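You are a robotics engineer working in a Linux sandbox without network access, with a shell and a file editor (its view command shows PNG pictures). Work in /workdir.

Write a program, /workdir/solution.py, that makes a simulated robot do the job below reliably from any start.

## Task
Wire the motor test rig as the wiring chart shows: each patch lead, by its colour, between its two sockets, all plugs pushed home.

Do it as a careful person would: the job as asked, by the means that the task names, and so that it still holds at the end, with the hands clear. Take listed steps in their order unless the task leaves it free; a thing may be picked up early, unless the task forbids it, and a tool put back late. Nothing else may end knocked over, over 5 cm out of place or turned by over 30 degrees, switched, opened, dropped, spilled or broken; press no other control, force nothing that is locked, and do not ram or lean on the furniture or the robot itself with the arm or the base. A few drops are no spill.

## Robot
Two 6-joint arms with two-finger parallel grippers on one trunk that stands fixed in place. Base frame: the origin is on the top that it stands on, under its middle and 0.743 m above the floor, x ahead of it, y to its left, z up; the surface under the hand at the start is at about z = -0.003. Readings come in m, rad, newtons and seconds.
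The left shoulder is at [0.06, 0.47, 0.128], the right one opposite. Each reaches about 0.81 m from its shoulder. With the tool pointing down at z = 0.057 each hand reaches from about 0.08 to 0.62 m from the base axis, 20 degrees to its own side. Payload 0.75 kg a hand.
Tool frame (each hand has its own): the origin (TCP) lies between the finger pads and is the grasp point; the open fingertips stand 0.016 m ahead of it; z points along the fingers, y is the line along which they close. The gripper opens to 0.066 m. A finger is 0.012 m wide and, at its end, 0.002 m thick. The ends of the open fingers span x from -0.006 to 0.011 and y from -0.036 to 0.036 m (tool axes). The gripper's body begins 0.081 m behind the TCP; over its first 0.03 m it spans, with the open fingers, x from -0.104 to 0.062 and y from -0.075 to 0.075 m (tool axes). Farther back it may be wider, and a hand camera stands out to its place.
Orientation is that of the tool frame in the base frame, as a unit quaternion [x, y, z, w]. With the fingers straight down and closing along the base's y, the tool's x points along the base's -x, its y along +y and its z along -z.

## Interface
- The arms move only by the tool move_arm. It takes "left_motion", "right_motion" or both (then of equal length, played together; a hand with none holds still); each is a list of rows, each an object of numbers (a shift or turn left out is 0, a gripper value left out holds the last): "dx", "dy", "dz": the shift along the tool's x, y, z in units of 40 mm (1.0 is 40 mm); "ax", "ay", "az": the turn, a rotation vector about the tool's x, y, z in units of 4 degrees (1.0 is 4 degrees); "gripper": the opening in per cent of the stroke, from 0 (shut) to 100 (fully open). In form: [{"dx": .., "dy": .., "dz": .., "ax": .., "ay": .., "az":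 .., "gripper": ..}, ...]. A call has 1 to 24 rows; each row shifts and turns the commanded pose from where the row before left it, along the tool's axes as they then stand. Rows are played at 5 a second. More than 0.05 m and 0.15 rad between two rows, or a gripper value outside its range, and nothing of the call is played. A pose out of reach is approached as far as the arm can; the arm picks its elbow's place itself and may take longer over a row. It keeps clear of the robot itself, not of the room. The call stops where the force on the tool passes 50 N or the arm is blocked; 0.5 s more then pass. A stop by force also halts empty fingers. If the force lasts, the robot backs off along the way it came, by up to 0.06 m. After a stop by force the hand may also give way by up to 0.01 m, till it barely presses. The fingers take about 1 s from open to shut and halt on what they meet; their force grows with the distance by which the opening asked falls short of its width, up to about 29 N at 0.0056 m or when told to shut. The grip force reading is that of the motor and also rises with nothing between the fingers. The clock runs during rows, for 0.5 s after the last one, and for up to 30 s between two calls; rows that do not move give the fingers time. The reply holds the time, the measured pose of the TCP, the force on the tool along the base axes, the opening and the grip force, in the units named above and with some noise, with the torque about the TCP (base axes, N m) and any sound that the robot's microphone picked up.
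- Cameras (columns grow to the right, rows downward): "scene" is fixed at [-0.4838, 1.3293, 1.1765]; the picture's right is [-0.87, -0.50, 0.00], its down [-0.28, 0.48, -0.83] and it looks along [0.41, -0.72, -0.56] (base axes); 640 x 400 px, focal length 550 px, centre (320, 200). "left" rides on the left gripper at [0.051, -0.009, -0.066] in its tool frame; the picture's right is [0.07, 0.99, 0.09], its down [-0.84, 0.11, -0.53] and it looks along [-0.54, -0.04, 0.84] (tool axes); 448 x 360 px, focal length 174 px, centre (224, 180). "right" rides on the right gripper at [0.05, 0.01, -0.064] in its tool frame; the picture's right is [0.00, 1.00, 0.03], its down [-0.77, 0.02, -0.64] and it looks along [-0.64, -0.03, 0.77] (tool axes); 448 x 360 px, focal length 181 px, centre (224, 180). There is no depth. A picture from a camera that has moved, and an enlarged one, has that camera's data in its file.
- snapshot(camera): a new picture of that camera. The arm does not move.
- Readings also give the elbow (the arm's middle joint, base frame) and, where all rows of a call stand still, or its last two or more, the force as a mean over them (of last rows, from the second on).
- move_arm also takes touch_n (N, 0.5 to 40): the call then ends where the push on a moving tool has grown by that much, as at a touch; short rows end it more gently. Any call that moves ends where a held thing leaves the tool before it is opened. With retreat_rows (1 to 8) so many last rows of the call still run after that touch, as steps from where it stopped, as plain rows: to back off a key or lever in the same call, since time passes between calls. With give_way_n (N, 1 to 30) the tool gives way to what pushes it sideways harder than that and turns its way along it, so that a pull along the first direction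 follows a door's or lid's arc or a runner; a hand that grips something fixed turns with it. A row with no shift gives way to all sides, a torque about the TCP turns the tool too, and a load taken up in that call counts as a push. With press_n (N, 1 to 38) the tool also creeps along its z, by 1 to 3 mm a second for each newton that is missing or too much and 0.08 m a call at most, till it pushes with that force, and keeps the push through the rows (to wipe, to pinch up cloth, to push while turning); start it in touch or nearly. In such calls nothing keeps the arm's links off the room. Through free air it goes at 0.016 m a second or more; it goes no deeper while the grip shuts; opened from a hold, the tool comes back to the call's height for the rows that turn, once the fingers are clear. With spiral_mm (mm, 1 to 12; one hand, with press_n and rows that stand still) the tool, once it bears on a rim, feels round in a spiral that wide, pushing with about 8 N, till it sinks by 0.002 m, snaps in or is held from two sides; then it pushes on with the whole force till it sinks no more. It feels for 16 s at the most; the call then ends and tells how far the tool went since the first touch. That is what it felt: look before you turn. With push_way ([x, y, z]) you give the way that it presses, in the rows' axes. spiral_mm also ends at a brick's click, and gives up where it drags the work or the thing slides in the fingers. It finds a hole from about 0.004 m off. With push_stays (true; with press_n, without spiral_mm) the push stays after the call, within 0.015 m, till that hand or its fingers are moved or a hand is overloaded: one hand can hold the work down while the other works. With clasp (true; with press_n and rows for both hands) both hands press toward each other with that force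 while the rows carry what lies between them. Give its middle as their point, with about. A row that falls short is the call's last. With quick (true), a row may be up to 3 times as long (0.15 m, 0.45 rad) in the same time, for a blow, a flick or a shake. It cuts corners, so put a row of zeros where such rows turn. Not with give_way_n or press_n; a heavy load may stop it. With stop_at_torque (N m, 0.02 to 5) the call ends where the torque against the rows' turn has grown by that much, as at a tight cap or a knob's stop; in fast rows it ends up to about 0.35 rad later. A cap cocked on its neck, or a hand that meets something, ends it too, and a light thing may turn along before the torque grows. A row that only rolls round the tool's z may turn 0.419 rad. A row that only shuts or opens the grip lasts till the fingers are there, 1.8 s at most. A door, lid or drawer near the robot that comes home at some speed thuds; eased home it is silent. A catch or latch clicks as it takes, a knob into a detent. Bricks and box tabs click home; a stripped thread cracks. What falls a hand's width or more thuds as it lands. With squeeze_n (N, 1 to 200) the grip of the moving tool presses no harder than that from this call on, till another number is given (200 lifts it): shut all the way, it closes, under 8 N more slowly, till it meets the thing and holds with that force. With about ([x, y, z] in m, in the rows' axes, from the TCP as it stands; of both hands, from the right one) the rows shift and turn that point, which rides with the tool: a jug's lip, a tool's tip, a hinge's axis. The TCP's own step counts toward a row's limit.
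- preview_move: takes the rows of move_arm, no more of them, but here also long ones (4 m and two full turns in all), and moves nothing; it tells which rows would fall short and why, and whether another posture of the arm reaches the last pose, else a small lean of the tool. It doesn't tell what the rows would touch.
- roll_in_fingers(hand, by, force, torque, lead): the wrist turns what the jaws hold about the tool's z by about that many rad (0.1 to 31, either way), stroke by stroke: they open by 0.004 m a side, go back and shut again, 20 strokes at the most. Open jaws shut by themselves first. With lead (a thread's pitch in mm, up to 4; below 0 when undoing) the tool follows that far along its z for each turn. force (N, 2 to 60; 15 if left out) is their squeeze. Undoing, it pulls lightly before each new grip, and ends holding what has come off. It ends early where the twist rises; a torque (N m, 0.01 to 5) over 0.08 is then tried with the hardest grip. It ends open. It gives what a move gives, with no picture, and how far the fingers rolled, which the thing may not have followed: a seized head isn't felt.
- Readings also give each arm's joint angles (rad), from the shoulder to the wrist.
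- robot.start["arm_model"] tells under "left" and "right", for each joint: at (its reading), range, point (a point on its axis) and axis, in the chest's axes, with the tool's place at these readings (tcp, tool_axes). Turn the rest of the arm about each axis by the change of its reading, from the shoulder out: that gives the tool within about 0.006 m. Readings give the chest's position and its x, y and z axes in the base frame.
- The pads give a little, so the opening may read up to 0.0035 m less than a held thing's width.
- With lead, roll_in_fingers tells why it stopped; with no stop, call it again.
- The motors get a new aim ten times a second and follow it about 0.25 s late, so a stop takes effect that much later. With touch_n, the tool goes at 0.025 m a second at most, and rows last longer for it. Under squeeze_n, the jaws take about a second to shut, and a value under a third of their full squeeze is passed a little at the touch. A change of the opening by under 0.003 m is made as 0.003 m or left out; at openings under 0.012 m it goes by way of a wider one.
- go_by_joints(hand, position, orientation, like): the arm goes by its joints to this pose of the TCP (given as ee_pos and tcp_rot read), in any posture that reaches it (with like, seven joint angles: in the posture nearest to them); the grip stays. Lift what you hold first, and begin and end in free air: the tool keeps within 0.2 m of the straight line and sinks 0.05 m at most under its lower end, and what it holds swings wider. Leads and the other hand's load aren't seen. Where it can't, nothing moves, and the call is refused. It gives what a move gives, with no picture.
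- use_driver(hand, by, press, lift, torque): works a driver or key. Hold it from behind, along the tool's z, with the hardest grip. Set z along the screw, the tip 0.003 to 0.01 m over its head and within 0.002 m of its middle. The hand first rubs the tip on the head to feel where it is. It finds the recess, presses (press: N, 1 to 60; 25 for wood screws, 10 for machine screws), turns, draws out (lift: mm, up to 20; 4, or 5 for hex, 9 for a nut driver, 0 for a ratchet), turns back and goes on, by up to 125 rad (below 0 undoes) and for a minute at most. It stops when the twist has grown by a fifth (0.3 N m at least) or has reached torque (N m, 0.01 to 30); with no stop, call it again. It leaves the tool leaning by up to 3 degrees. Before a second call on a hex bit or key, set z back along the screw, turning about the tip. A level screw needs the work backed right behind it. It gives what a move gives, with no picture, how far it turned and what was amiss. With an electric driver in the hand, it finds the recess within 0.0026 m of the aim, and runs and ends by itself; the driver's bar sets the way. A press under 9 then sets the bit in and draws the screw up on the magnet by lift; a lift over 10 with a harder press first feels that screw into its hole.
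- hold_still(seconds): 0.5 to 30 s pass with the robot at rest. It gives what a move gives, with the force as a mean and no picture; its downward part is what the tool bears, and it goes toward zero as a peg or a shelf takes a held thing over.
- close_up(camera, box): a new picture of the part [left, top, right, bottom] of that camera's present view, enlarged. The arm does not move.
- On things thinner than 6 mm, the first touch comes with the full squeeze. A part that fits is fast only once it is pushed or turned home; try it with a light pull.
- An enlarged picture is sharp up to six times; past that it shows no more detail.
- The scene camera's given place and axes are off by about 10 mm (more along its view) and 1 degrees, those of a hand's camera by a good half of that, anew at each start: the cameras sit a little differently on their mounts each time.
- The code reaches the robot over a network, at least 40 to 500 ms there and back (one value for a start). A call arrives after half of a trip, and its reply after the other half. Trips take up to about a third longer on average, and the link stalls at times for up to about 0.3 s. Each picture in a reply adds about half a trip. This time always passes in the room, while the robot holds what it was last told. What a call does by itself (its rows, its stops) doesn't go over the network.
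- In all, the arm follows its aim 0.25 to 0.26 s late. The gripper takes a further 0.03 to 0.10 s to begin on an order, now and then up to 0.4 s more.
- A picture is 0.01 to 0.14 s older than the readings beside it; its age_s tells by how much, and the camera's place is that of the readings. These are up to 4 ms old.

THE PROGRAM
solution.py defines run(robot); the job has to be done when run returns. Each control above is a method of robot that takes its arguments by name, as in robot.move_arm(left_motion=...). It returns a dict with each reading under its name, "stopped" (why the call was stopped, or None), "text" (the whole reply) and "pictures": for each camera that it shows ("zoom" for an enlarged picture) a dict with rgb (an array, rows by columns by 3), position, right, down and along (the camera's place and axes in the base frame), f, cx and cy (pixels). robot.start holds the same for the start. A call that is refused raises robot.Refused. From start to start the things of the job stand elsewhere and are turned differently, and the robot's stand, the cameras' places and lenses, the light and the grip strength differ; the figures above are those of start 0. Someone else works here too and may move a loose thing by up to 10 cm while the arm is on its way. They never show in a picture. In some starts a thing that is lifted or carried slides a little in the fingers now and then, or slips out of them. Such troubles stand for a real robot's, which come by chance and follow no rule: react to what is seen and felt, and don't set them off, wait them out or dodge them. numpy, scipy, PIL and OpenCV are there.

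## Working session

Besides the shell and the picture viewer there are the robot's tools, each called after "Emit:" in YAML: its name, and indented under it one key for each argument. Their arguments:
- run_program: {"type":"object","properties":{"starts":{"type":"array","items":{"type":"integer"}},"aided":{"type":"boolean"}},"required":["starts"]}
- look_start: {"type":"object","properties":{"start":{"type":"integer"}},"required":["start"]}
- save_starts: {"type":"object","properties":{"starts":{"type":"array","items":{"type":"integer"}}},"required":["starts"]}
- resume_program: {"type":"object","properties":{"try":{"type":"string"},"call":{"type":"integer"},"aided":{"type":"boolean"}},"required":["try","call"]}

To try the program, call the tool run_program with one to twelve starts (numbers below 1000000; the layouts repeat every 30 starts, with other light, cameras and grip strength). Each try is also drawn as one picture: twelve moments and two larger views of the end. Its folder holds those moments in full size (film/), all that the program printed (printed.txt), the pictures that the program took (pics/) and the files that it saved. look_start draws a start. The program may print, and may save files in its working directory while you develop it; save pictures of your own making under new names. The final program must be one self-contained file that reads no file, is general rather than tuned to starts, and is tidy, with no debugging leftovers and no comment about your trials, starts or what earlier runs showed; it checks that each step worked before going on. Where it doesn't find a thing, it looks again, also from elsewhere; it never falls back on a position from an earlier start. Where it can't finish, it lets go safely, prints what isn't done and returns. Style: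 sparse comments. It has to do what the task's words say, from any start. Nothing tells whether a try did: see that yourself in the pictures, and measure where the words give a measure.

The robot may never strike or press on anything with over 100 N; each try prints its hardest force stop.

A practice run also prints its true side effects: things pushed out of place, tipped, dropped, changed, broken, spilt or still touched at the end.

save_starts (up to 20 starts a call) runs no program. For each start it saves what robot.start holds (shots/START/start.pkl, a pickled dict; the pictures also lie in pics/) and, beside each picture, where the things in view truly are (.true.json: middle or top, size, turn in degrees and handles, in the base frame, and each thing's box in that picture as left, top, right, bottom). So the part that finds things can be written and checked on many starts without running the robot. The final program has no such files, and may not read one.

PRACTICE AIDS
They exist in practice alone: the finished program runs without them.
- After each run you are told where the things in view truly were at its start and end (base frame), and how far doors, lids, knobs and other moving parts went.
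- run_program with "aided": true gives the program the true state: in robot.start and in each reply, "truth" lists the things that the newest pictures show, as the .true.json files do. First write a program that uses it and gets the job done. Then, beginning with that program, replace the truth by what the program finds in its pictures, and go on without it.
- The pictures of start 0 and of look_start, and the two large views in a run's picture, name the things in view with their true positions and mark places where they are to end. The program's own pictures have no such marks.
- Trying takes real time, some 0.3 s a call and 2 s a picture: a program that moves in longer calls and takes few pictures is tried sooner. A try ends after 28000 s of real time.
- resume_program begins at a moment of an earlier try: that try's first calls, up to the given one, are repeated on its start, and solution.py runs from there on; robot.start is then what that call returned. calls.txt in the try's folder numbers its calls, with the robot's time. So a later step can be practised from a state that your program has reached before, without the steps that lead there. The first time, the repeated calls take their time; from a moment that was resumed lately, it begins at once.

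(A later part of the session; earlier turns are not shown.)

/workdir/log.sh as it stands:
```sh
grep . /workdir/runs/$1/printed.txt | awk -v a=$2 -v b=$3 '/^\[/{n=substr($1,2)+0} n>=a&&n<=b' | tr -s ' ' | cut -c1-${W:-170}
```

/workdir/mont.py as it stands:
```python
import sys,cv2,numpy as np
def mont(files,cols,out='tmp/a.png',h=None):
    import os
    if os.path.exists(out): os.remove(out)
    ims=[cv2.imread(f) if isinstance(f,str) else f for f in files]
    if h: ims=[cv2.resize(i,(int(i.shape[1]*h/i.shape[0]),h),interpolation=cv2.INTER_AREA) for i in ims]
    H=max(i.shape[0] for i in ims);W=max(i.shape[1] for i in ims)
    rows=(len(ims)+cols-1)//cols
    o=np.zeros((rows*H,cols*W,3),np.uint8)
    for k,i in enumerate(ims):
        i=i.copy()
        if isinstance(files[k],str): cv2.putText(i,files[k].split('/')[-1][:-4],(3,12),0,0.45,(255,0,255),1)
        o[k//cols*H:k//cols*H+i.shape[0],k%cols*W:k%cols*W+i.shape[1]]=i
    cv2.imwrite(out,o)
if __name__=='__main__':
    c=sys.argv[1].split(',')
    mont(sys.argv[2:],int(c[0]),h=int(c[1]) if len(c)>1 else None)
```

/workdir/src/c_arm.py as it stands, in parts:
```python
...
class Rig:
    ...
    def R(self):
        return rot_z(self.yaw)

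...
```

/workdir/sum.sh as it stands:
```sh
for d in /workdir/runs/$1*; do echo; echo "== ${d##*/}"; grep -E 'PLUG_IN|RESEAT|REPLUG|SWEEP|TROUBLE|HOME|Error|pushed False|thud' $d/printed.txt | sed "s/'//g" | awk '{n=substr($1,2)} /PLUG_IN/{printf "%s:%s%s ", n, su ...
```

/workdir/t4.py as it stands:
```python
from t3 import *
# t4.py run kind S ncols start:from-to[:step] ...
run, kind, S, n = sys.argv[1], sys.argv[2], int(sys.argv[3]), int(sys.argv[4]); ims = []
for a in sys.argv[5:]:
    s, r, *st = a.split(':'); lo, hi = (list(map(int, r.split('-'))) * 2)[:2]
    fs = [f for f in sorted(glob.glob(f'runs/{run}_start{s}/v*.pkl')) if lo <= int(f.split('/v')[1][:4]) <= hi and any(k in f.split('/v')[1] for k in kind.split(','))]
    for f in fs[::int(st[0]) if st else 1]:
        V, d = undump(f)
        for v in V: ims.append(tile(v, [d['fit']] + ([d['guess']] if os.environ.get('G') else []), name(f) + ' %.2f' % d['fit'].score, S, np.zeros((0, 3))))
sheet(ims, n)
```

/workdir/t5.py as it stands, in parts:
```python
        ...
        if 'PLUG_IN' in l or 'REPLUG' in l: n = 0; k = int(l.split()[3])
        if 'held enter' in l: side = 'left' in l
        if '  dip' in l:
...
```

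Emit:
run_program:
  starts: [0,3,6,7,17,8,12,13,14,15,16,18]
  aided: true

```text
start 0: the program ran to its end; ended at 1964 s after 1091 calls; force stops 0; side effects: none; picture: runs/037_start0/film.png
truly, at the start (base frame, m): red patch lead middle [0.249, -0.324, -0.001]; red banana plug middle [0.25, -0.235, 0.002], turned -40.0 degrees; red banana plug middle [0.296, -0.235, 0.002], turned -11.0 degrees; yellow patch lead middle [0.112, 0.178, -0.001]; yellow banana plug middle [0.03, 0.11, 0.002], turned -37.0 degrees; yellow banana plug middle [0.142, 0.072, 0.002], turned 4.0 degrees; green patch lead middle [0.417, -0.348, -0.001]; green banana plug middle [0.337, -0.337, 0.002], turned 51.0 degrees; green banana plug middle [0.385, -0.227, 0.002], turned 16.0 degrees; white patch lead middle [0.394, 0.231, -0.001]; white banana plug middle [0.309, 0.185, 0.002], turned -43.0 degrees; white banana plug middle [0.369, 0.127, 0.002], turned -23.0 degrees; blue patch lead middle [0.231, 0.225, -0.001]; blue banana plug middle [0.186, 0.147, 0.002], turned -45.0 degrees; blue banana plug middle [0.211, 0.132, 0.002], turned -21.0 degrees; black patch lead middle [0.218, -0.343, 0.002]
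truly, at the end (base frame, m): red patch lead middle [0.244, -0.014, 0.063]; red banana plug middle [0.213, -0.033, 0.049], turned 122.0 degrees; red banana plug middle [0.301, -0.042, 0.049], turned -16.0 degrees; yellow patch lead middle [0.264, -0.03, 0.074]; yellow banana plug middle [0.309, 0.041, 0.049], turned 84.0 degrees; yellow banana plug middle [0.297, -0.082, 0.049], turned -150.0 degrees; green patch lead middle [0.229, 0.008, 0.065]; green banana plug middle [0.222, 0.05, 0.049], turned -162.0 degrees; green banana plug middle [0.305, 0.001, 0.049], turned -100.0 degrees; white patch lead middle [0.208, -0.053, 0.076]; white banana plug middle [0.218, 0.01, 0.049], turned 13.0 degrees; white banana plug middle [0.205, -0.115, 0.049], turned -1.0 degrees; blue patch lead middle [0.256, -0.154, 0.067]; blue banana plug middle [0.201, -0.156, 0.049], turned 81.0 degrees; blue banana plug middle [0.292, -0.124, 0.049], turned -54.0 degrees; black patch lead middle [0.253, -0.147, 0.071]

start 3: the program ran to its end; ended at 1980 s after 987 calls; force stops 0; side effects: none; picture: runs/037_start3/film.png
truly, at the start (base frame, m): red patch lead middle [0.33, -0.356, 0.001]; red banana plug middle [0.311, -0.252, 0.005], turned 6.0 degrees; red banana plug middle [0.347, -0.267, 0.005], turned 11.0 degrees; yellow patch lead middle [0.134, 0.083, 0.001]; yellow banana plug middle [0.158, 0.0, 0.005], turned 42.0 degrees; yellow banana plug middle [0.209, 0.003, 0.005], turned 43.0 degrees; green patch lead middle [0.404, -0.348, 0.001]; green banana plug middle [0.369, -0.232, 0.005], turned 3.0 degrees; green banana plug middle [0.432, -0.292, 0.005], turned 40.0 degrees; white patch lead middle [0.408, 0.288, 0.001]; white banana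 plug middle [0.35, 0.208, 0.005], turned -44.0 degrees; white banana plug middle [0.397, 0.193, 0.005], turned -21.0 degrees; blue patch lead middle [0.255, 0.294, 0.001]; blue banana plug middle [0.298, 0.195, 0.005], turned 37.0 degrees; blue banana plug middle [0.283, 0.244, 0.006], turned -34.0 degrees; black patch lead middle [0.092, -0.222, 0.001]
truly, at the end (base frame, m): red patch lead middle [0.313, 0.035, 0.078]; red banana plug middle [0.378, 0.005, 0.056], turned 81.0 degrees; red banana plug middle [0.281, -0.001, 0.056], turned 110.0 degrees; yellow patch lead middle [0.365, 0.044, 0.082]; yellow banana plug middle [0.372, 0.097, 0.056], turned -63.0 degrees; yellow banana plug middle [0.381, -0.04, 0.056], turned 82.0 degrees; green patch lead middle [0.302, 0.044, 0.081]; green banana plug middle [0.375, 0.052, 0.056], turned -64.0 degrees; green banana plug middle [0.275, 0.09, 0.056], turned 155.0 degrees; white patch lead middle [0.303, -0.043, 0.09]; white banana plug middle [0.278, 0.046, 0.056], turned 116.0 degrees; white banana plug middle [0.287, -0.093, 0.056], turned -80.0 degrees; blue patch lead middle [0.308, -0.108, 0.072]; blue banana plug middle [0.384, -0.087, 0.056], turned -55.0 degrees; blue banana plug middle [0.29, -0.138, 0.056], turned 53.0 degrees; black patch lead middle [0.357, -0.067, 0.085]

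start 6: the program ran to its end; ended at 1754 s after 986 calls; force stops 0; side effects: none; picture: runs/037_start6/film.png
truly, at the start (base frame, m): red patch lead middle [0.375, -0.344, -0.004]; red banana plug middle [0.365, -0.233, -0.003], turned 14.0 degrees; red banana plug middle [0.387, -0.299, -0.003], turned 53.0 degrees; yellow patch lead middle [0.195, 0.245, -0.006]; yellow banana plug middle [0.122, 0.16, -0.003], turned -31.0 degrees; yellow banana plug middle [0.235, 0.148, -0.003], turned 3.0 degrees; green patch lead middle [0.453, -0.284, -0.006]; green banana plug middle [0.481, -0.192, -0.003], turned -52.0 degrees; green banana plug middle [0.536, -0.225, -0.003], turned -36.0 degrees; white patch lead middle [0.468, 0.294, -0.006]; white banana plug middle [0.423, 0.241, -0.003], turned -17.0 degrees; white banana plug middle [0.445, 0.178, -0.003], turned -32.0 degrees; blue patch lead middle [0.361, 0.312, -0.006]; blue banana plug middle [0.287, 0.259, -0.003], turned -29.0 degrees; blue banana plug middle [0.335, 0.205, -0.003], turned -36.0 degrees; black patch lead middle [0.184, -0.196, -0.006]
truly, at the end (base frame, m): red patch lead middle [0.354, 0.061, 0.069]; red banana plug middle [0.393, 0.022, 0.046], turned -170.0 degrees; red banana plug middle [0.302, 0.021, 0.046], turned 131.0 degrees; yellow patch lead middle [0.359, 0.036, 0.069]; yellow banana plug middle [0.393, 0.109, 0.046], turned -57.0 degrees; yellow banana plug middle [0.394, -0.02, 0.046], turned 166.0 degrees; green patch lead middle [0.348, 0.086, 0.059]; green banana plug middle [0.301, 0.108, 0.046], turned 164.0 degrees; green banana plug middle [0.393, 0.066, 0.046], turned 18.0 degrees; white patch lead middle [0.314, 0.033,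 0.071]; white banana plug middle [0.302, 0.066, 0.046], turned 123.0 degrees; white banana plug middle [0.303, -0.065, 0.046], turned -3.0 degrees; blue patch lead middle [0.31, -0.088, 0.076]; blue banana plug middle [0.303, -0.108, 0.046], turned 69.0 degrees; blue banana plug middle [0.394, -0.064, 0.046], turned 158.0 degrees; black patch lead middle [0.36, -0.084, 0.062]

start 7: the program ran to its end; ended at 1869 s after 939 calls; force stops 0; side effects: none; picture: runs/037_start7/film.png
truly, at the start (base frame, m): red patch lead middle [0.37, -0.312, 0.001]; red banana plug middle [0.344, -0.216, 0.004], turned 9.0 degrees; red banana plug middle [0.4, -0.215, 0.004], turned -14.0 degrees; yellow patch lead middle [0.317, 0.222, 0.001]; yellow banana plug middle [0.234, 0.168, 0.004], turned -60.0 degrees; yellow banana plug middle [0.28, 0.133, 0.004], turned -12.0 degrees; green patch lead middle [0.468, -0.35, 0.001]; green banana plug middle [0.473, -0.235, 0.004], turned -27.0 degrees; green banana plug middle [0.534, -0.299, 0.004], turned 5.0 degrees; white patch lead middle [0.456, 0.271, 0.001]; white banana plug middle [0.455, 0.168, 0.004], turned 14.0 degrees; white banana plug middle [0.484, 0.185, 0.004], turned -4.0 degrees; blue patch lead middle [0.349, 0.262, 0.002]; blue banana plug middle [0.324, 0.179, 0.005], turned 6.0 degrees; blue banana plug middle [0.37, 0.154, 0.004], turned 6.0 degrees; black patch lead middle [0.221, -0.347, 0.001]
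truly, at the end (base frame, m): red patch lead middle [0.296, 0.023, 0.081]; red banana plug middle [0.359, -0.019, 0.055], turned 127.0 degrees; red banana plug middle [0.264, -0.016, 0.055], turned 106.0 degrees; yellow patch lead middle [0.38, -0.022, 0.089]; yellow banana plug middle [0.362, 0.072, 0.055], turned 106.0 degrees; yellow banana plug middle [0.358, -0.063, 0.055], turned 51.0 degrees; green patch lead middle [0.349, 0.07, 0.075]; green banana plug middle [0.266, 0.075, 0.055], turned 119.0 degrees; green banana plug middle [0.361, 0.028, 0.055], turned 83.0 degrees; white patch lead middle [0.251, -0.046, 0.084]; white banana plug middle [0.265, 0.031, 0.055], turned 89.0 degrees; white banana plug middle [0.261, -0.106, 0.055], turned 12.0 degrees; blue patch lead middle [0.279, -0.139, 0.079]; blue banana plug middle [0.259, -0.151, 0.055], turned 75.0 degrees; blue banana plug middle [0.356, -0.109, 0.055], turned -146.0 degrees; black patch lead middle [0.276, -0.121, 0.094]

start 17: the program ran to its end; ended at 2019 s after 949 calls; force stops 0; side effects: none; picture: runs/037_start17/film.png
truly, at the start (base frame, m): red patch lead middle [0.317, -0.393, 0.001]; red banana plug middle [0.302, -0.31, 0.003], turned 13.0 degrees; red banana plug middle [0.34, -0.293, 0.003], turned -6.0 degrees; yellow patch lead middle [0.121, 0.204, 0.0]; yellow banana plug middle [0.143, 0.093, 0.003], turned 20.0 degrees; yellow banana plug middle [0.196, 0.149, 0.003], turned 26.0 degrees; green patch lead middle [0.328, -0.371, 0.005]; green banana plug middle [0.358, -0.264, 0.004], turned -7.0 degrees; green banana plug middle [0.43, -0.363, 0.003], turned -73.0 degrees; white patch lead middle [0.426, 0.262, 0.0]; white banana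 plug middle [0.406, 0.187, 0.003], turned 29.0 degrees; white banana plug middle [0.475, 0.154, 0.003], turned 15.0 degrees; blue patch lead middle [0.303, 0.236, 0.001]; blue banana plug middle [0.364, 0.177, 0.003], turned 50.0 degrees; blue banana plug middle [0.304, 0.132, 0.003], turned 13.0 degrees; black patch lead middle [0.26, -0.386, 0.001]
truly, at the end (base frame, m): red patch lead middle [0.279, -0.068, 0.101]; red banana plug middle [0.321, -0.067, 0.055], turned 133.0 degrees; red banana plug middle [0.224, -0.067, 0.055], turned 128.0 degrees; yellow patch lead middle [0.301, -0.063, 0.082]; yellow banana plug middle [0.321, -0.112, 0.055], turned 16.0 degrees; yellow banana plug middle [0.321, 0.025, 0.055], turned 121.0 degrees; green patch lead middle [0.266, -0.028, 0.078]; green banana plug middle [0.321, -0.02, 0.055], turned 157.0 degrees; green banana plug middle [0.224, 0.025, 0.055], turned 126.0 degrees; white patch lead middle [0.241, -0.077, 0.119]; white banana plug middle [0.224, -0.02, 0.055], turned 141.0 degrees; white banana plug middle [0.224, -0.159, 0.055], turned 11.0 degrees; blue patch lead middle [0.255, -0.17, 0.08]; blue banana plug middle [0.224, -0.204, 0.055], turned 83.0 degrees; blue banana plug middle [0.321, -0.159, 0.055], turned 23.0 degrees; black patch lead middle [0.254, -0.192, 0.075]

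start 8: the program ran to its end; ended at 1576 s after 914 calls; force stops 0; side effects: none; picture: runs/037_start8/film.png
truly, at the start (base frame, m): red patch lead middle [0.359, -0.414, 0.001]; red banana plug middle [0.327, -0.332, 0.004], turned -18.0 degrees; red banana plug middle [0.39, -0.309, 0.004], turned 0.0 degrees; yellow patch lead middle [0.344, 0.268, 0.0]; yellow banana plug middle [0.271, 0.202, 0.004], turned -36.0 degrees; yellow banana plug middle [0.305, 0.177, 0.004], turned -36.0 degrees; green patch lead middle [0.525, -0.317, 0.004]; green banana plug middle [0.464, -0.228, 0.004], turned 30.0 degrees; green banana plug middle [0.459, -0.293, 0.004], turned 87.0 degrees; white patch lead middle [0.456, 0.232, 0.0]; white banana plug middle [0.466, 0.113, 0.004], turned 7.0 degrees; white banana plug middle [0.485, 0.172, 0.004], turned 10.0 degrees; blue patch lead middle [0.409, 0.256, 0.002]; blue banana plug middle [0.394, 0.166, 0.004], turned 9.0 degrees; blue banana plug middle [0.415, 0.155, 0.004], turned -2.0 degrees; black patch lead middle [0.255, -0.383, 0.0]
truly, at the end (base frame, m): red patch lead middle [0.287, -0.019, 0.082]; red banana plug middle [0.254, -0.046, 0.054], turned 151.0 degrees; red banana plug middle [0.348, -0.045, 0.054], turned 121.0 degrees; yellow patch lead middle [0.314, -0.036, 0.09]; yellow banana plug middle [0.348, 0.044, 0.054], turned 118.0 degrees; yellow banana plug middle [0.349, -0.089, 0.054], turned -17.0 degrees; green patch lead middle [0.322, 0.001, 0.07]; green banana plug middle [0.254, 0.043, 0.054], turned 131.0 degrees; green banana plug middle [0.348, 0.001, 0.054], turned -148.0 degrees; white patch lead middle [0.261, -0.06, 0.11]; white banana plug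 middle [0.255, -0.135, 0.054], turned 131.0 degrees; white banana plug middle [0.254, 0.0, 0.054], turned 91.0 degrees; blue patch lead middle [0.324, -0.192, 0.078]; blue banana plug middle [0.255, -0.179, 0.054], turned -57.0 degrees; blue banana plug middle [0.349, -0.135, 0.054], turned -109.0 degrees; black patch lead middle [0.328, -0.142, 0.084]

start 12: the program ran to its end; ended at 1948 s after 1069 calls; force stops 0; side effects: none; picture: runs/037_start12/film.png
truly, at the start (base frame, m): red patch lead middle [0.354, -0.41, 0.001]; red banana plug middle [0.329, -0.303, 0.005], turned 1.0 degrees; red banana plug middle [0.414, -0.329, 0.005], turned -11.0 degrees; yellow patch lead middle [0.23, 0.067, 0.001]; yellow banana plug middle [0.158, -0.002, 0.005], turned -34.0 degrees; yellow banana plug middle [0.193, -0.025, 0.005], turned -34.0 degrees; green patch lead middle [0.473, -0.454, 0.002]; green banana plug middle [0.462, -0.366, 0.005], turned 21.0 degrees; green banana plug middle [0.489, -0.357, 0.005], turned -7.0 degrees; white patch lead middle [0.464, 0.177, 0.001]; white banana plug middle [0.451, 0.061, 0.005], turned 24.0 degrees; white banana plug middle [0.497, 0.118, 0.005], turned -30.0 degrees; blue patch lead middle [0.333, 0.19, 0.001]; blue banana plug middle [0.326, 0.124, 0.005], turned 44.0 degrees; blue banana plug middle [0.353, 0.078, 0.005], turned -1.0 degrees; black patch lead middle [0.172, -0.3, 0.001]
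truly, at the end (base frame, m): red patch lead middle [0.318, -0.069, 0.082]; red banana plug middle [0.389, -0.101, 0.057], turned -168.0 degrees; red banana plug middle [0.29, -0.102, 0.057], turned 71.0 degrees; yellow patch lead middle [0.354, -0.089, 0.091]; yellow banana plug middle [0.388, -0.008, 0.057], turned -29.0 degrees; yellow banana plug middle [0.389, -0.147, 0.057], turned 138.0 degrees; green patch lead middle [0.347, 0.002, 0.075]; green banana plug middle [0.289, -0.009, 0.057], turned 143.0 degrees; green banana plug middle [0.388, -0.054, 0.057], turned -138.0 degrees; white patch lead middle [0.279, -0.131, 0.09]; white banana plug middle [0.291, -0.196, 0.057], turned -59.0 degrees; white banana plug middle [0.29, -0.055, 0.057], turned 81.0 degrees; blue patch lead middle [0.309, -0.205, 0.077]; blue banana plug middle [0.292, -0.241, 0.057], turned 61.0 degrees; blue banana plug middle [0.39, -0.195, 0.057], turned 108.0 degrees; black patch lead middle [0.326, -0.226, 0.09]

start 13: the program ran to its end; ended at 2122 s after 1089 calls; force stops 0; side effects: none; picture: runs/037_start13/film.png
truly, at the start (base frame, m): red patch lead middle [0.341, -0.487, -0.003]; red banana plug middle [0.329, -0.399, 0.001], turned -16.0 degrees; red banana plug middle [0.36, -0.387, 0.001], turned 4.0 degrees; yellow patch lead middle [0.131, 0.133, -0.003]; yellow banana plug middle [0.131, 0.033, 0.001], turned 24.0 degrees; yellow banana plug middle [0.238, 0.087, 0.001], turned 61.0 degrees; green patch lead middle [0.431, -0.45, -0.003]; green banana plug middle [0.426, -0.378, 0.001], turned -35.0 degrees; green banana plug middle [0.467, -0.344, 0.001], turned -15.0 degrees; white patch lead middle [0.408, 0.193, -0.002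]; white banana plug middle [0.395, 0.097, 0.001], turned 1.0 degrees; white banana plug middle [0.434, 0.099, 0.001], turned 4.0 degrees; blue patch lead middle [0.362, 0.178, -0.002]; blue banana plug middle [0.309, 0.096, 0.001], turned -22.0 degrees; blue banana plug middle [0.345, 0.083, 0.001], turned -19.0 degrees; black patch lead middle [0.172, -0.243, -0.003]
truly, at the end (base frame, m): red patch lead middle [0.327, -0.088, 0.065]; red banana plug middle [0.29, -0.102, 0.049], turned -100.0 degrees; red banana plug middle [0.381, -0.101, 0.049], turned 117.0 degrees; yellow patch lead middle [0.373, -0.082, 0.068]; yellow banana plug middle [0.38, -0.015, 0.049], turned -75.0 degrees; yellow banana plug middle [0.381, -0.143, 0.049], turned 162.0 degrees; green patch lead middle [0.34, -0.011, 0.081]; green banana plug middle [0.381, -0.057, 0.049], turned -23.0 degrees; green banana plug middle [0.289, -0.015, 0.049], turned 87.0 degrees; white patch lead middle [0.271, -0.136, 0.064]; white banana plug middle [0.291, -0.188, 0.049], turned -13.0 degrees; white banana plug middle [0.29, -0.058, 0.049], turned 178.0 degrees; blue patch lead middle [0.309, -0.203, 0.069]; blue banana plug middle [0.382, -0.187, 0.049], turned 16.0 degrees; blue banana plug middle [0.291, -0.23, 0.049], turned 42.0 degrees; black patch lead middle [0.307, -0.207, 0.076]

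start 14: the program ran to its end; ended at 2104 s after 1136 calls; force stops 0; side effects: none; picture: runs/037_start14/film.png
truly, at the start (base frame, m): red patch lead middle [0.391, -0.362, 0.0]; red banana plug middle [0.321, -0.332, 0.001], turned 15.0 degrees; red banana plug middle [0.388, -0.237, 0.001], turned 3.0 degrees; yellow patch lead middle [0.263, 0.241, -0.002]; yellow banana plug middle [0.262, 0.127, 0.001], turned -7.0 degrees; yellow banana plug middle [0.321, 0.181, 0.001], turned 15.0 degrees; green patch lead middle [0.417, -0.374, 0.0]; green banana plug middle [0.419, -0.277, 0.001], turned -6.0 degrees; green banana plug middle [0.458, -0.292, 0.001], turned -38.0 degrees; white patch lead middle [0.486, 0.27, -0.002]; white banana plug middle [0.438, 0.168, 0.001], turned -18.0 degrees; white banana plug middle [0.514, 0.189, 0.001], turned -16.0 degrees; blue patch lead middle [0.395, 0.261, -0.002]; blue banana plug middle [0.377, 0.18, 0.001], turned -3.0 degrees; blue banana plug middle [0.396, 0.155, 0.001], turned -5.0 degrees; black patch lead middle [0.278, -0.312, -0.002]
truly, at the end (base frame, m): red patch lead middle [0.323, -0.038, 0.063]; red banana plug middle [0.358, -0.017, 0.049], turned 10.0 degrees; red banana plug middle [0.271, -0.001, 0.049], turned -48.0 degrees; yellow patch lead middle [0.342, 0.019, 0.066]; yellow banana plug middle [0.373, 0.066, 0.049], turned -119.0 degrees; yellow banana plug middle [0.351, -0.057, 0.049], turned -59.0 degrees; green patch lead middle [0.3, 0.019, 0.061]; green banana plug middle [0.366, 0.026, 0.049], turned -43.0 degrees; green banana plug middle [0.286, 0.082, 0.049], turned -162.0 degrees; white patch lead middle [0.277, -0.007, 0.064]; white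 banana plug middle [0.278, 0.042, 0.049], turned -178.0 degrees; white banana plug middle [0.256, -0.084, 0.049], turned 37.0 degrees; blue patch lead middle [0.268, -0.082, 0.077]; blue banana plug middle [0.248, -0.124, 0.049], turned 83.0 degrees; blue banana plug middle [0.343, -0.1, 0.049], turned 60.0 degrees; black patch lead middle [0.32, -0.066, 0.07]

start 15: the program ran to its end; ended at 1622 s after 907 calls; force stops 0; side effects: none; picture: runs/037_start15/film.png
truly, at the start (base frame, m): red patch lead middle [0.299, -0.31, 0.0]; red banana plug middle [0.376, -0.236, 0.003], turned -75.0 degrees; red banana plug middle [0.393, -0.306, 0.003], turned -64.0 degrees; yellow patch lead middle [0.24, 0.254, 0.0]; yellow banana plug middle [0.192, 0.147, 0.003], turned -3.0 degrees; yellow banana plug middle [0.303, 0.179, 0.003], turned 1.0 degrees; green patch lead middle [0.535, -0.327, 0.0]; green banana plug middle [0.439, -0.364, 0.003], turned 92.0 degrees; green banana plug middle [0.45, -0.256, 0.003], turned 70.0 degrees; white patch lead middle [0.415, 0.241, 0.0]; white banana plug middle [0.332, 0.165, 0.003], turned -11.0 degrees; white banana plug middle [0.417, 0.156, 0.003], turned -28.0 degrees; blue patch lead middle [0.343, 0.235, 0.0]; blue banana plug middle [0.348, 0.138, 0.003], turned 6.0 degrees; blue banana plug middle [0.392, 0.151, 0.003], turned 27.0 degrees; black patch lead middle [0.109, -0.205, 0.0]
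truly, at the end (base frame, m): red patch lead middle [0.333, -0.013, 0.084]; red banana plug middle [0.388, -0.053, 0.05], turned 164.0 degrees; red banana plug middle [0.299, -0.067, 0.05], turned 130.0 degrees; yellow patch lead middle [0.345, -0.036, 0.089]; yellow banana plug middle [0.374, 0.031, 0.05], turned 61.0 degrees; yellow banana plug middle [0.394, -0.094, 0.05], turned 159.0 degrees; green patch lead middle [0.349, 0.02, 0.062]; green banana plug middle [0.381, -0.01, 0.05], turned 26.0 degrees; green banana plug middle [0.286, 0.017, 0.05], turned 137.0 degrees; white patch lead middle [0.304, -0.081, 0.078]; white banana plug middle [0.313, -0.151, 0.05], turned 157.0 degrees; white banana plug middle [0.293, -0.024, 0.05], turned 79.0 degrees; blue patch lead middle [0.341, -0.153, 0.07]; blue banana plug middle [0.319, -0.191, 0.05], turned 60.0 degrees; blue banana plug middle [0.401, -0.136, 0.05], turned -32.0 degrees; black patch lead middle [0.377, -0.108, 0.074]

start 16: the program ran to its end; ended at 1863 s after 900 calls; force stops 0; side effects: none; picture: runs/037_start16/film.png
truly, at the start (base frame, m): red patch lead middle [0.278, -0.42, -0.001]; red banana plug middle [0.322, -0.302, 0.001], turned -26.0 degrees; red banana plug middle [0.346, -0.404, 0.002], turned -50.0 degrees; yellow patch lead middle [0.114, 0.067, -0.002]; yellow banana plug middle [0.115, -0.013, 0.001], turned 45.0 degrees; yellow banana plug middle [0.148, -0.031, 0.001], turned 5.0 degrees; green patch lead middle [0.438, -0.348, -0.002]; green banana plug middle [0.394, -0.269, 0.001], turned 19.0 degrees; green banana plug middle [0.409, -0.253, 0.001], turned 25.0 degrees; white patch lead middle [0.395, 0.152, -0.002]; white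 banana plug middle [0.415, 0.063, 0.001], turned 37.0 degrees; white banana plug middle [0.44, 0.067, 0.001], turned 17.0 degrees; blue patch lead middle [0.316, 0.162, -0.002]; blue banana plug middle [0.273, 0.067, 0.001], turned -12.0 degrees; blue banana plug middle [0.319, 0.073, 0.001], turned -20.0 degrees; black patch lead middle [0.206, -0.35, -0.001]
truly, at the end (base frame, m): red patch lead middle [0.247, -0.089, 0.068]; red banana plug middle [0.31, -0.096, 0.049], turned 160.0 degrees; red banana plug middle [0.222, -0.095, 0.048], turned 127.0 degrees; yellow patch lead middle [0.264, -0.067, 0.08]; yellow banana plug middle [0.311, -0.012, 0.048], turned 127.0 degrees; yellow banana plug middle [0.31, -0.137, 0.048], turned 32.0 degrees; green patch lead middle [0.238, -0.004, 0.089]; green banana plug middle [0.223, -0.011, 0.048], turned 176.0 degrees; green banana plug middle [0.311, -0.053, 0.048], turned -8.0 degrees; white patch lead middle [0.192, -0.096, 0.09]; white banana plug middle [0.222, -0.052, 0.048], turned 135.0 degrees; white banana plug middle [0.221, -0.179, 0.048], turned 174.0 degrees; blue patch lead middle [0.23, -0.188, 0.069]; blue banana plug middle [0.31, -0.18, 0.048], turned 22.0 degrees; blue banana plug middle [0.221, -0.22, 0.048], turned 74.0 degrees; black patch lead middle [0.286, -0.172, 0.066]

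start 18: the program ran to its end; ended at 1607 s after 1008 calls; force stops 0; side effects: none; picture: runs/037_start18/film.png
truly, at the start (base frame, m): red patch lead middle [0.324, -0.415, -0.007]; red banana plug middle [0.29, -0.306, -0.003], turned 12.0 degrees; red banana plug middle [0.355, -0.335, -0.003], turned 15.0 degrees; yellow patch lead middle [0.173, 0.218, -0.007]; yellow banana plug middle [0.115, 0.136, -0.003], turned -25.0 degrees; yellow banana plug middle [0.17, 0.118, -0.003], turned 1.0 degrees; green patch lead middle [0.355, -0.376, -0.006]; green banana plug middle [0.349, -0.284, -0.003], turned -26.0 degrees; green banana plug middle [0.413, -0.282, -0.003], turned -22.0 degrees; white patch lead middle [0.427, 0.224, -0.007]; white banana plug middle [0.385, 0.127, -0.003], turned -13.0 degrees; white banana plug middle [0.425, 0.133, -0.003], turned -24.0 degrees; blue patch lead middle [0.369, 0.194, -0.006]; blue banana plug middle [0.334, 0.105, -0.003], turned -16.0 degrees; blue banana plug middle [0.295, 0.145, -0.003], turned -44.0 degrees; black patch lead middle [0.195, -0.312, -0.007]
truly, at the end (base frame, m): red patch lead middle [0.315, -0.097, 0.07]; red banana plug middle [0.365, -0.072, 0.049], turned 37.0 degrees; red banana plug middle [0.266, -0.063, 0.049], turned 80.0 degrees; yellow patch lead middle [0.399, -0.041, 0.072]; yellow banana plug middle [0.374, 0.021, 0.049], turned -65.0 degrees; yellow banana plug middle [0.361, -0.118, 0.049], turned 68.0 degrees; green patch lead middle [0.301, -0.016, 0.061]; green banana plug middle [0.275, 0.031, 0.049], turned 112.0 degrees; green banana plug middle [0.37, -0.024, 0.049], turned -78.0 degrees; white patch lead middle [0.233, -0.084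, 0.072]; white banana plug middle [0.257, -0.156, 0.049], turned -127.0 degrees; white banana plug middle [0.271, -0.015, 0.049], turned 131.0 degrees; blue patch lead middle [0.297, -0.195, 0.067]; blue banana plug middle [0.356, -0.165, 0.049], turned -20.0 degrees; blue banana plug middle [0.253, -0.202, 0.049], turned 73.0 degrees; black patch lead middle [0.324, -0.169, 0.085]
```

```bash
cd /workdir && sh sum.sh 037
```

```text
== 037_start0
98:gre6 168:gre1 231:blu11 291:blu4 360:red8 sw sw 448:red2 520:bla9 583:bla5 640:yel0 699:yel3 756:whi7 sw sw 
 816: the plug isnt seen in the right hand [sight_plug, measure] sw sw 865:RESEAT7 nosnap 895:REPLUG7 sw 
 934: the plug isnt seen in the left hand [sight_plug, measure] 
 939: the plug isnt seen in the left hand [sight_plug, measure] 960:whi10 sw sw sw sw 
[1086 1956s] HOME 12 {0, 1, 2, 3, 4, 5, 
== 037_start12
70:gre6 133:gre1 198:blu11 261:blu4 316:red8 337:red8 404:red2 461:bla9 
 470: the plug isnt where it was [pick, approach] 477:bla9 
 484: the plug isnt where it was [pick, approach] 491:bla9 
 498: the plug isnt where it was [pick, approach] 505:bla9 
 512: the plug isnt where it was [pick, approach] 519:bla9 
 526: the plug isnt where it was [pick, approach] 533:bla9 
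 540: the plug isnt where it was [pick, approach] 547:bla9 
 554: the plug isnt where it was [pick, approach] 561:bla9 
 568: the plug isnt where it was [pick, approach] 575:bla9 652:bla5 715:yel0 sw 785:yel3 864:whi7 sw sw 951:whi10 
 1034: the rig isnt seen where it was [standing, socket_views] 
[1064 1941s] HOME 12 {0, 1, 2, 3, 4, 5, 
== 037_start13
78:gre6 137:gre1 193:blu11 253:blu4 309:red8 333:red8 393:red2 447:bla9 515:bla5 572:yel0 641:yel3 699:whi7 sw 772:whi10 
 805: the plug has turned in the fingers [plug_in, enter] 818:whi10 sw sw sw sw 928:RESEAT10 nosnap 
[1084 2114s] HOME 11 {0, 4, 5, 6, 7, 1, 
== 037_start14
81:gre6 141:gre1 210:blu11 271:blu4 358:red8 sw sw sw 
 436: the plug has turned in the fingers [plug_in, enter] 451:red8 529:red2 
 536: the plug isnt where it was [pick, approach] 544:red2 sw 625:bla9 696:bla5 761:yel0 825:yel3 sw 902:whi10 970:whi7 sw 
[1131 2097s] HOME 12 {0, 1, 3, 4, 5, 6, 
== 037_start15
80:gre6 141:gre1 207:blu11 262:blu4 330:red8 392:red2 452:bla9 519:bla5 575:yel0 sw 641:yel3 sw sw sw 737:whi7 803:whi10 
[902 1616s] HOME 12 {0, 1, 2, 3, 4, 5, 6
== 037_start16
82:gre6 160:gre1 218:blu11 sw 288:blu4 348:red8 410:red2 470:bla9 542:bla5 603:yel0 669:yel3 724:whi7 
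 731: the plug isnt where it was [pick, approach] 738:whi7 sw 806:whi10 
[895 1854s] HOME 12 {0, 1, 2, 3, 4, 5, 6
== 037_start17
80:gre6 142:gre1 199:blu11 263:blu4 325:red8 386:red2 456:bla9 473:bla9 
 495: no free way for the right arm [meet, travel] 543:bla5 618:yel0 680:yel3 738:whi7 
 779: the plug has turned in the fingers [plug_in, enter] 792:whi7 855:whi10 
[944 2011s] HOME 12 {0, 1, 2, 3, 4, 5, 6
== 037_start18
70:gre6 141:gre1 212:blu11 287:blu4 356:red8 416:red2 485:bla9 567:bla5 656:yel0 725:yel3 797:whi7 sw 868:whi10 
 883: no free way for the left arm [meet, travel] 
 885: too little of the plug is free for the other hand [plan_pass, rear_grip] 
 887: too little of the plug is free for the other hand [plan_pass, rear_grip] 899:whi10 
 944: the plug isnt seen in the right hand [sight_plug, measure] 
[1003 1601s] HOME 12 {0, 1, 2, 3, 4, 5, 
== 037_start3
74:gre6 133:gre1 188:blu11 259:blu4 325:red8 388:red2 456:bla9 518:bla5 589:yel0 661:yel3 sw 744:whi7 
 751: the plug isnt where it was [pick, approach] 758:whi7 
 767: the plug isnt where it was [pick, approach] 775:whi7 
 785: the plug isnt where it was [pick, approach] 793:whi7 sw sw sw 887:whi10 sw 
[982 1973s] HOME 12 {0, 1, 2, 3, 4, 5, 6
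== 037_start6
77:gre6 136:gre1 200:blu11 274:blu4 330:red8 
 352: the plug isnt seen in the right hand [meet, measure] 
 354: the plug isnt seen in the right hand [meet, measure] 
 356: the plug isnt seen in the right hand [meet, measure] 367:red8 439:red2 496:bla9 559:bla5 629:yel0 
 652: the left arm fell short [follow, play] 
 655: the left arm fell short [follow, play] sw 724:yel3 789:whi7 sw sw 884:whi10 
[981 1747s] HOME 12 {0, 1, 2, 3, 4, 5, 6
== 037_start7
81:gre6 148:gre1 209:blu11 266:blu4 328:red8 388:red2 464:bla9 527:bla5 584:yel0 sw sw sw 670:yel3 728:whi7 sw sw sw sw 843:whi10 
[934 1861s] HOME 12 {0, 1, 2, 3, 4, 5, 6
== 037_start8
64:gre6 133:gre1 194:blu11 262:blu4 334:red8 396:red2 462:bla9 523:bla5 sw 585:yel0 648:yel3 
 679: the plug isnt seen in the right hand [hand_over, measure] 695:yel3 755:whi7 816:whi10 
[907 1563s] HOME 12 {0, 1, 2, 3, 4, 5, 6
```

```bash
cd /workdir && python3 mont.py 4,340 runs/037_start*/d*final.jpg && cp tmp/a.png tmp/b.png && G=1 ./py t4.py 037 pick 200 8 12:461-500 12:575-590 3:744-805 16:724-735 14:529-540 && sh log.sh 037_start13 905 1090 | grep -vE 'held|dip' | tail -42 | cut -c1-110 | tr '\n' ';'
```

```text
[991 1929s] upright 7 1 h 0.5 0.74;[993 1932s] upright 0 1 h -0.4 0.55;[995 1934s] upright 6 1 h -0.7 0.87;[997 1940s] rig [ 0.36 -0.126 0.038] -0.001;[999 1945s] upright 10 1 h -0.3 0.53;[1001 1947s] upright 10 1 None None;[1003 1951s] upright 10 1 None None;[1007 1959s] rig [ 0.36 -0.126 0.038] -0.001;[1009 1963s] upright 5 1 h -0.4 0.63;[1012 1971s] upright 11 1 h -0.8 0.79;[1014 1975s] upright 4 1 h -0.5 0.85;[1016 1978s] upright 10 1 None None;[1018 1980s] upright 10 1 h 1.5 0.51;[1020 1984s] upright 10 1 None None;[1022 1988s] upright 3 1 h -0.3 0.75;[1025 1996s] upright 9 1 h -0.7 0.85;[1027 2000s] upright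 2 1 h 0.1 0.75;[1029 2003s] upright 8 1 h -0.6 0.75;[1031 2007s] upright 1 1 h -0.6 0.67;[1033 2010s] upright 7 1 h 0.5 0.8;[1035 2013s] upright 0 1 h 0.8 0.53;[1037 2016s] upright 6 1 h -0.7 0.95;[1039 2021s] rig [ 0.36 -0.126 0.038] -0.001;[1042 2029s] upright 10 1 None None;[1045 2038s] upright 10 1 None None;[1049 2047s] upright 10 1 None None;[1054 2059s] rig [ 0.36 -0.126 0.038] -0.001;[1056 2063s] upright 5 1 h -1.1 0.5;[1058 2068s] upright 11 1 h -1.0 0.75;[1060 2072s] upright 4 1 h -1.1 0.83;[1062 2078s] upright 10 1 None None;[1064 2080s] upright 10 1 h 1.6 0.48;[1066 2083s] upright 10 1 None None;[1068 2086s] upright 3 1 h -0.2 0.76;[1070 2089s] upright 9 1 h -0.9 0.82;[1072 2092s] upright 2 1 h 0.2 0.69;[1074 2095s] upright 8 1 h -0.6 0.64;[1076 2098s] upright 1 1 h -1.2 0.71;[1078 2102s] upright 7 1 h 0.4 0.8;[1080 2104s] upright 0 1 h 0.0 0.59;[1082 2109s] upright 6 1 h -0.6 0.93;[1084 2114s] HOME 11 {0, 4, 5, 6, 7, 1, 8, 2, 11, 3, 9};
```

View /workdir/tmp/b.png

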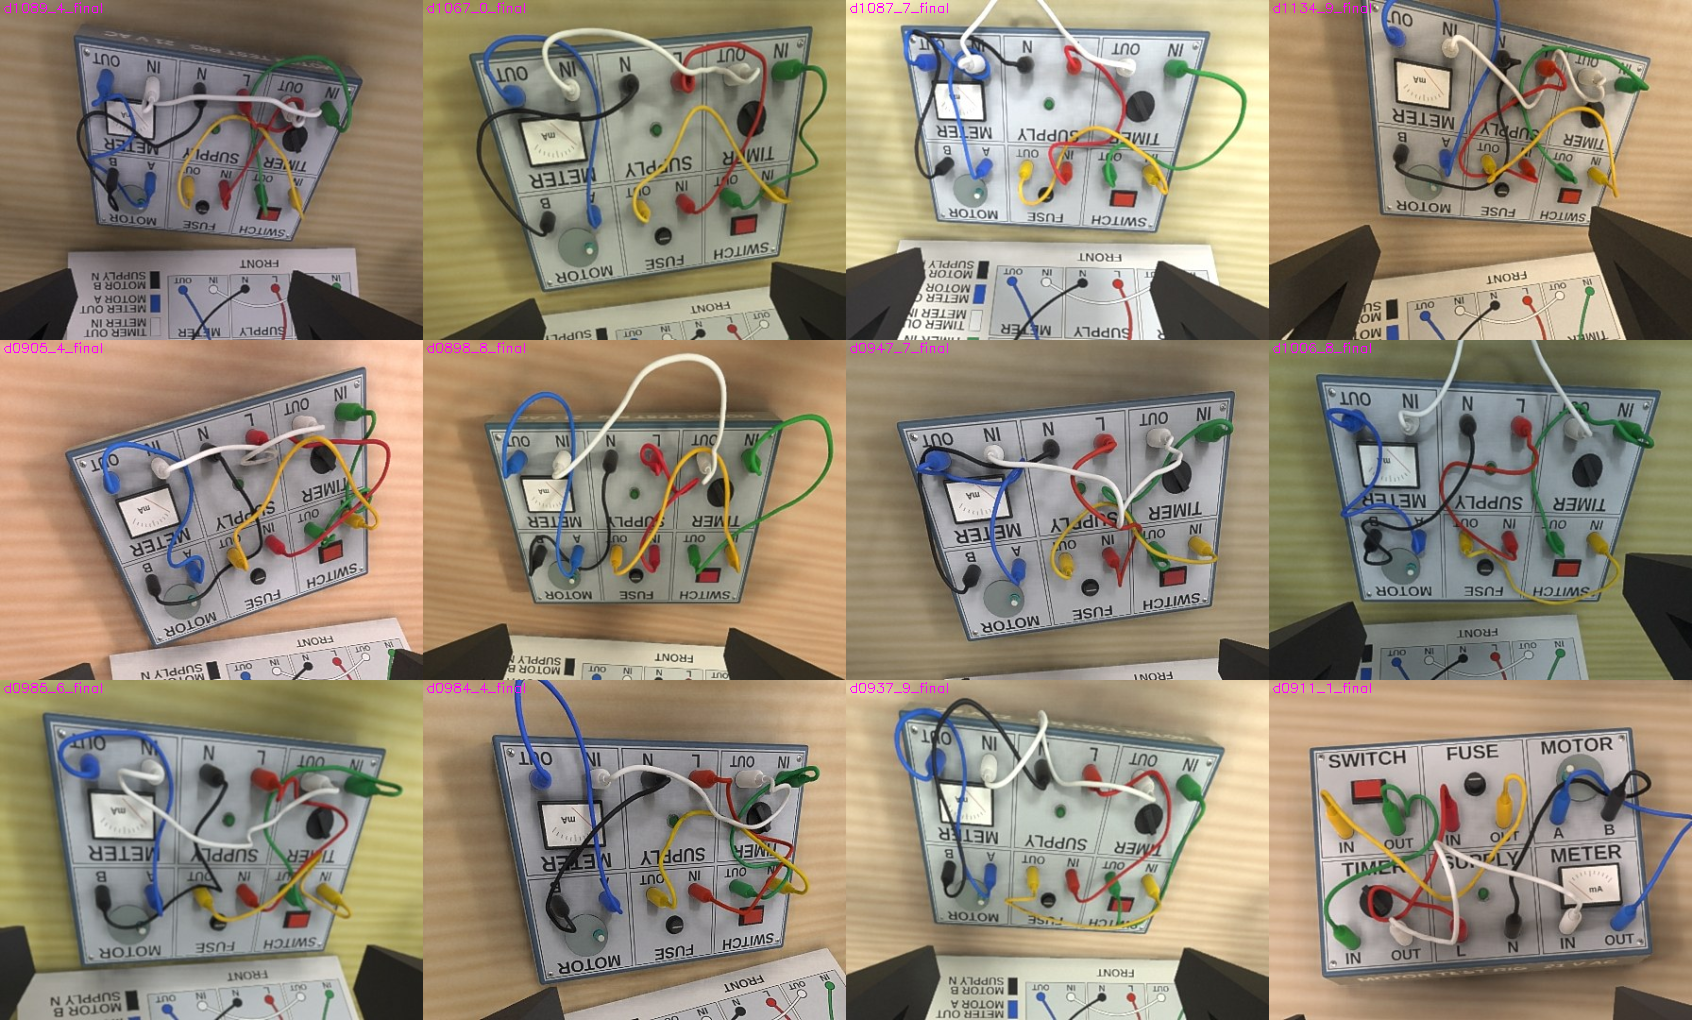

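View /workdir/tmp/a.png

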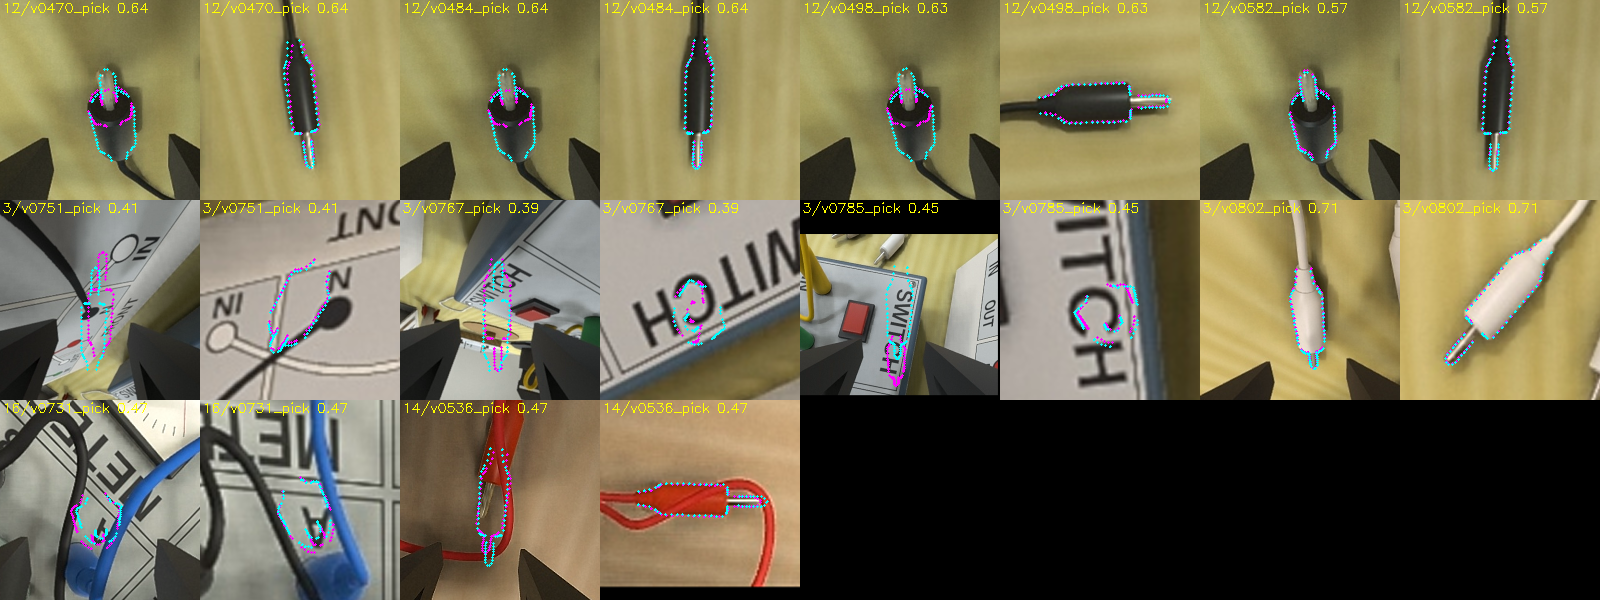

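```bash
cd /workdir && cat > t11.py <<'E'
import re,glob,sys,numpy as np
W='yellow green red yellow blue black green white red black white blue'.split(); R={}; dips=[]
for f in sorted(glob.glob(f'runs/{sys.argv[1]}*/printed.txt')):
    first=True
    for l in open(f):
        m=re.match(r'\[(\d+).*upright (\d+) (\d) (None|h (\S+) (\S+))',l)
        if m:
            c=W[int(m[2])]; c=c if c in('white','black') else 'other'; h,s=(float(m[5]),float(m[6])) if m[5] else (np.nan,0); R.setdefault((c,m[3]),[]).append((h,s))
            if h>1.1: print(f.split('start')[1][:2],m[1],'k',m[2],'n',m[3],h,s,end='; ')
        if 'PLUG_IN' in l: first=True
        if ' dip ' in l: dips.append((first,'True' in l,int(l.split()[-1]))); first=False
print()
for k,v in sorted(R.items()):
    v=np.array(v); print(k,len(v),'unseen',np.isnan(v[:,0]).sum(),'h',np.nanpercentile(v[:,0],[2,50,90,98]).round(1),'score',np.percentile(v[:,1],[10,50]).round(2))
from collections import Counter; print(Counter(dips))
E
python3 t11.py 037; for a in "0 808 935" "6 640 660" "13 796 806" "14 415 437" "17 766 780"; do echo; echo "== $a"; sh log.sh 037_start$a | grep -vE 'survey|shut|rig |unsettled' | sed 's/ [0-9]*s\]/]/; s/held enter//; s/held sight_plug//; s/face //; s/wy.*score//; s/TROUBLE/T/' | cut -c1-70 | tr '\n' ';'; done
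```

```text
0/ 853 k 7 n 2 3.1 0.59; 0/ 861 k 7 n 1 3.1 0.68; 0/ 865 k 7 n 1 3.1 0.55; 0/ 890 k 7 n 1 3.2 0.69; 0/ 892 k 7 n 1 3.2 0.56; 0/ 895 k 7 n 1 3.2 0.69; 12 1044 k 3 n 1 1.4 0.63; 13 911 k 10 n 2 1.8 0.59; 13 921 k 10 n 1 3.2 0.49; 13 924 k 10 n 1 1.9 0.62; 13 928 k 10 n 1 2.2 0.52; 13 973 k 10 n 1 1.8 0.51; 13 979 k 10 n 1 2.2 0.48; 13 1018 k 10 n 1 1.5 0.51; 13 1064 k 10 n 1 1.6 0.48; 14 1072 k 2 n 1 1.6 0.77; 14 1074 k 2 n 1 3.0 0.5; 14 1076 k 2 n 1 1.4 0.8; 14 1097 k 2 n 1 1.5 0.63; 15 853 k 10 n 2 2.0 0.56; 18 642 k 5 n 2 1.4 0.58; 3/ 960 k 3 n 1 1.2 0.62; 
('black', '1') 33 unseen 0 h [-1.5 -0.9 -0.4  0.9] score [0.61 0.75]
('black', '2') 24 unseen 0 h [-1.3 -1.  -0.5  0.8] score [0.61 0.68]
('other', '1') 129 unseen 1 h [-1.4 -0.5  0.6  1.4] score [0.58 0.76]
('other', '2') 96 unseen 0 h [-1.2 -0.3  0.3  0.5] score [0.68 0.76]
('white', '1') 60 unseen 15 h [-0.4  0.4  3.1  3.2] score [0.   0.56]
('white', '2') 25 unseen 1 h [-0.2  0.3  1.6  2.6] score [0.51 0.59]
Counter({(True, True, 1): 96, (True, True, 3): 45, (False, True, 3): 4, (True, False, 3): 3})

== 0 808 935
[816]  right [ 4.4 -0.4 26.5] beta 24.6  0.34;[816] T the plug isn't seen in the right hand ['plug_in', 'enter', 'si;[820]  right [ 1.5 -0.2 31.3] beta 11.9  0.41;[820] strays 329 16 [ 1. -1. 9.];[820] SWEEP [ 0.883 -0.47 -0. ];[831]  right [ 2.4 -0.1 31.5] beta 11.8  0.51;[831] strays 393 75 [ 2. -8. 8.];[831] SWEEP [ 0.946 -0.323 -0. ];[839]  right [ 2.1 -0.2 31.8] beta 11.0  0.48;[839] strays 225 55 [ 4. -7. 13.];[843] dip [ 0.1 -0.6 2.3] [-0. 0.3 -4.3] True 1;[845] ! None ['heard: snap'];[847] pushed True [-0.2 -0.4 1.7];[853] upright 7 2 h 3.1 0.59;[861] upright 7 1 h 3.1 0.68;[863] upright 7 1 None None;[865] upright 7 1 h 3.1 0.55;[865] RESEAT 7;[878] pushed False [-0.2 1.4 -1.3];[890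] upright 7 1 h 3.2 0.69;[892] upright 7 1 h 3.2 0.56;[895] upright 7 1 h 3.2 0.69;[895] REPLUG 7;[904] holding [-0.083 0.012 0.005] [-0.073 0.068 0. ] [-0.8 -3.3 31. ];[907] ! None ['heard: pop'];[908] pushed True [-0.4 1.5 21.8];[913]  left [10.3 0.5 28.7] beta 25.0  0.57;[921]  left [10.2 0.4 28.7] beta 24.2  0.49;[921] strays 84 65 [-3. 1. 18.];[921] SWEEP [ 0.112 0.994 -0. ];[934]  left [ 9.9 -0.3 30.3] beta 17.8  0.31;[934] T the plug isn't seen in the left hand ['replug', 'enter', 'sigh;
== 6 640 660
[646] trailed [ 0.181 0.088 -0.009] [-0.709 -0.703 0.053];[647] held meet right [-0.5 0.1 12.3] beta -105.9  0.88;[647] pass options 1238 cost -0.54 yellow [0.267 0.116 0.19 ] [0.9 0.2;[650] held meet right [-1. -0.2 13.1] beta -102.1  0.84;[652] T the left arm fell short ['meet', 'travel', 'follow', 'play'];[655] T the left arm fell short ['withdraw', 'line', 'follow', 'play'];[660] held meet right [-1.1 -0.1 13.9] beta -97.4  0.84;[660] pass options 1195 cost -0.37 yellow [0.248 0.105 0.143] [ 0.94 -;
== 13 796 806
[796] held hand_over right [ 8.4 0.1 29.3] beta 17.5  0.65;[805]  right [ 8.8 0.2 30.8] beta -17.0  0.44;[805] T the plug has turned in the fingers ['wire', 'connect', 'plug_i;white lead: the plug has turned in the fingers;
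== 14 415 437
[425]  left [ 9.5 0.4 30. ] beta 28.4  0.72;[425] strays 525 128 [-7. 3. 5.];[425] SWEEP [-0.902 0.431 0. ];[436]  left [14.1 -0.3 26.9] beta 44.2  0.59;[436] T the plug has turned in the fingers ['wire', 'connect', 'plug_i;red lead: the plug has turned in the fingers;
== 17 766 780
[770] held hand_over right [ 8.2 0.3 31. ] beta 16.1  0.57;[779]  right [-1.9 0.6 34.7] beta -16.7  0.44;[779] T the plug has turned in the fingers ['wire', 'connect', 'plug_i;white lead: the plug has turned in the fingers;
```

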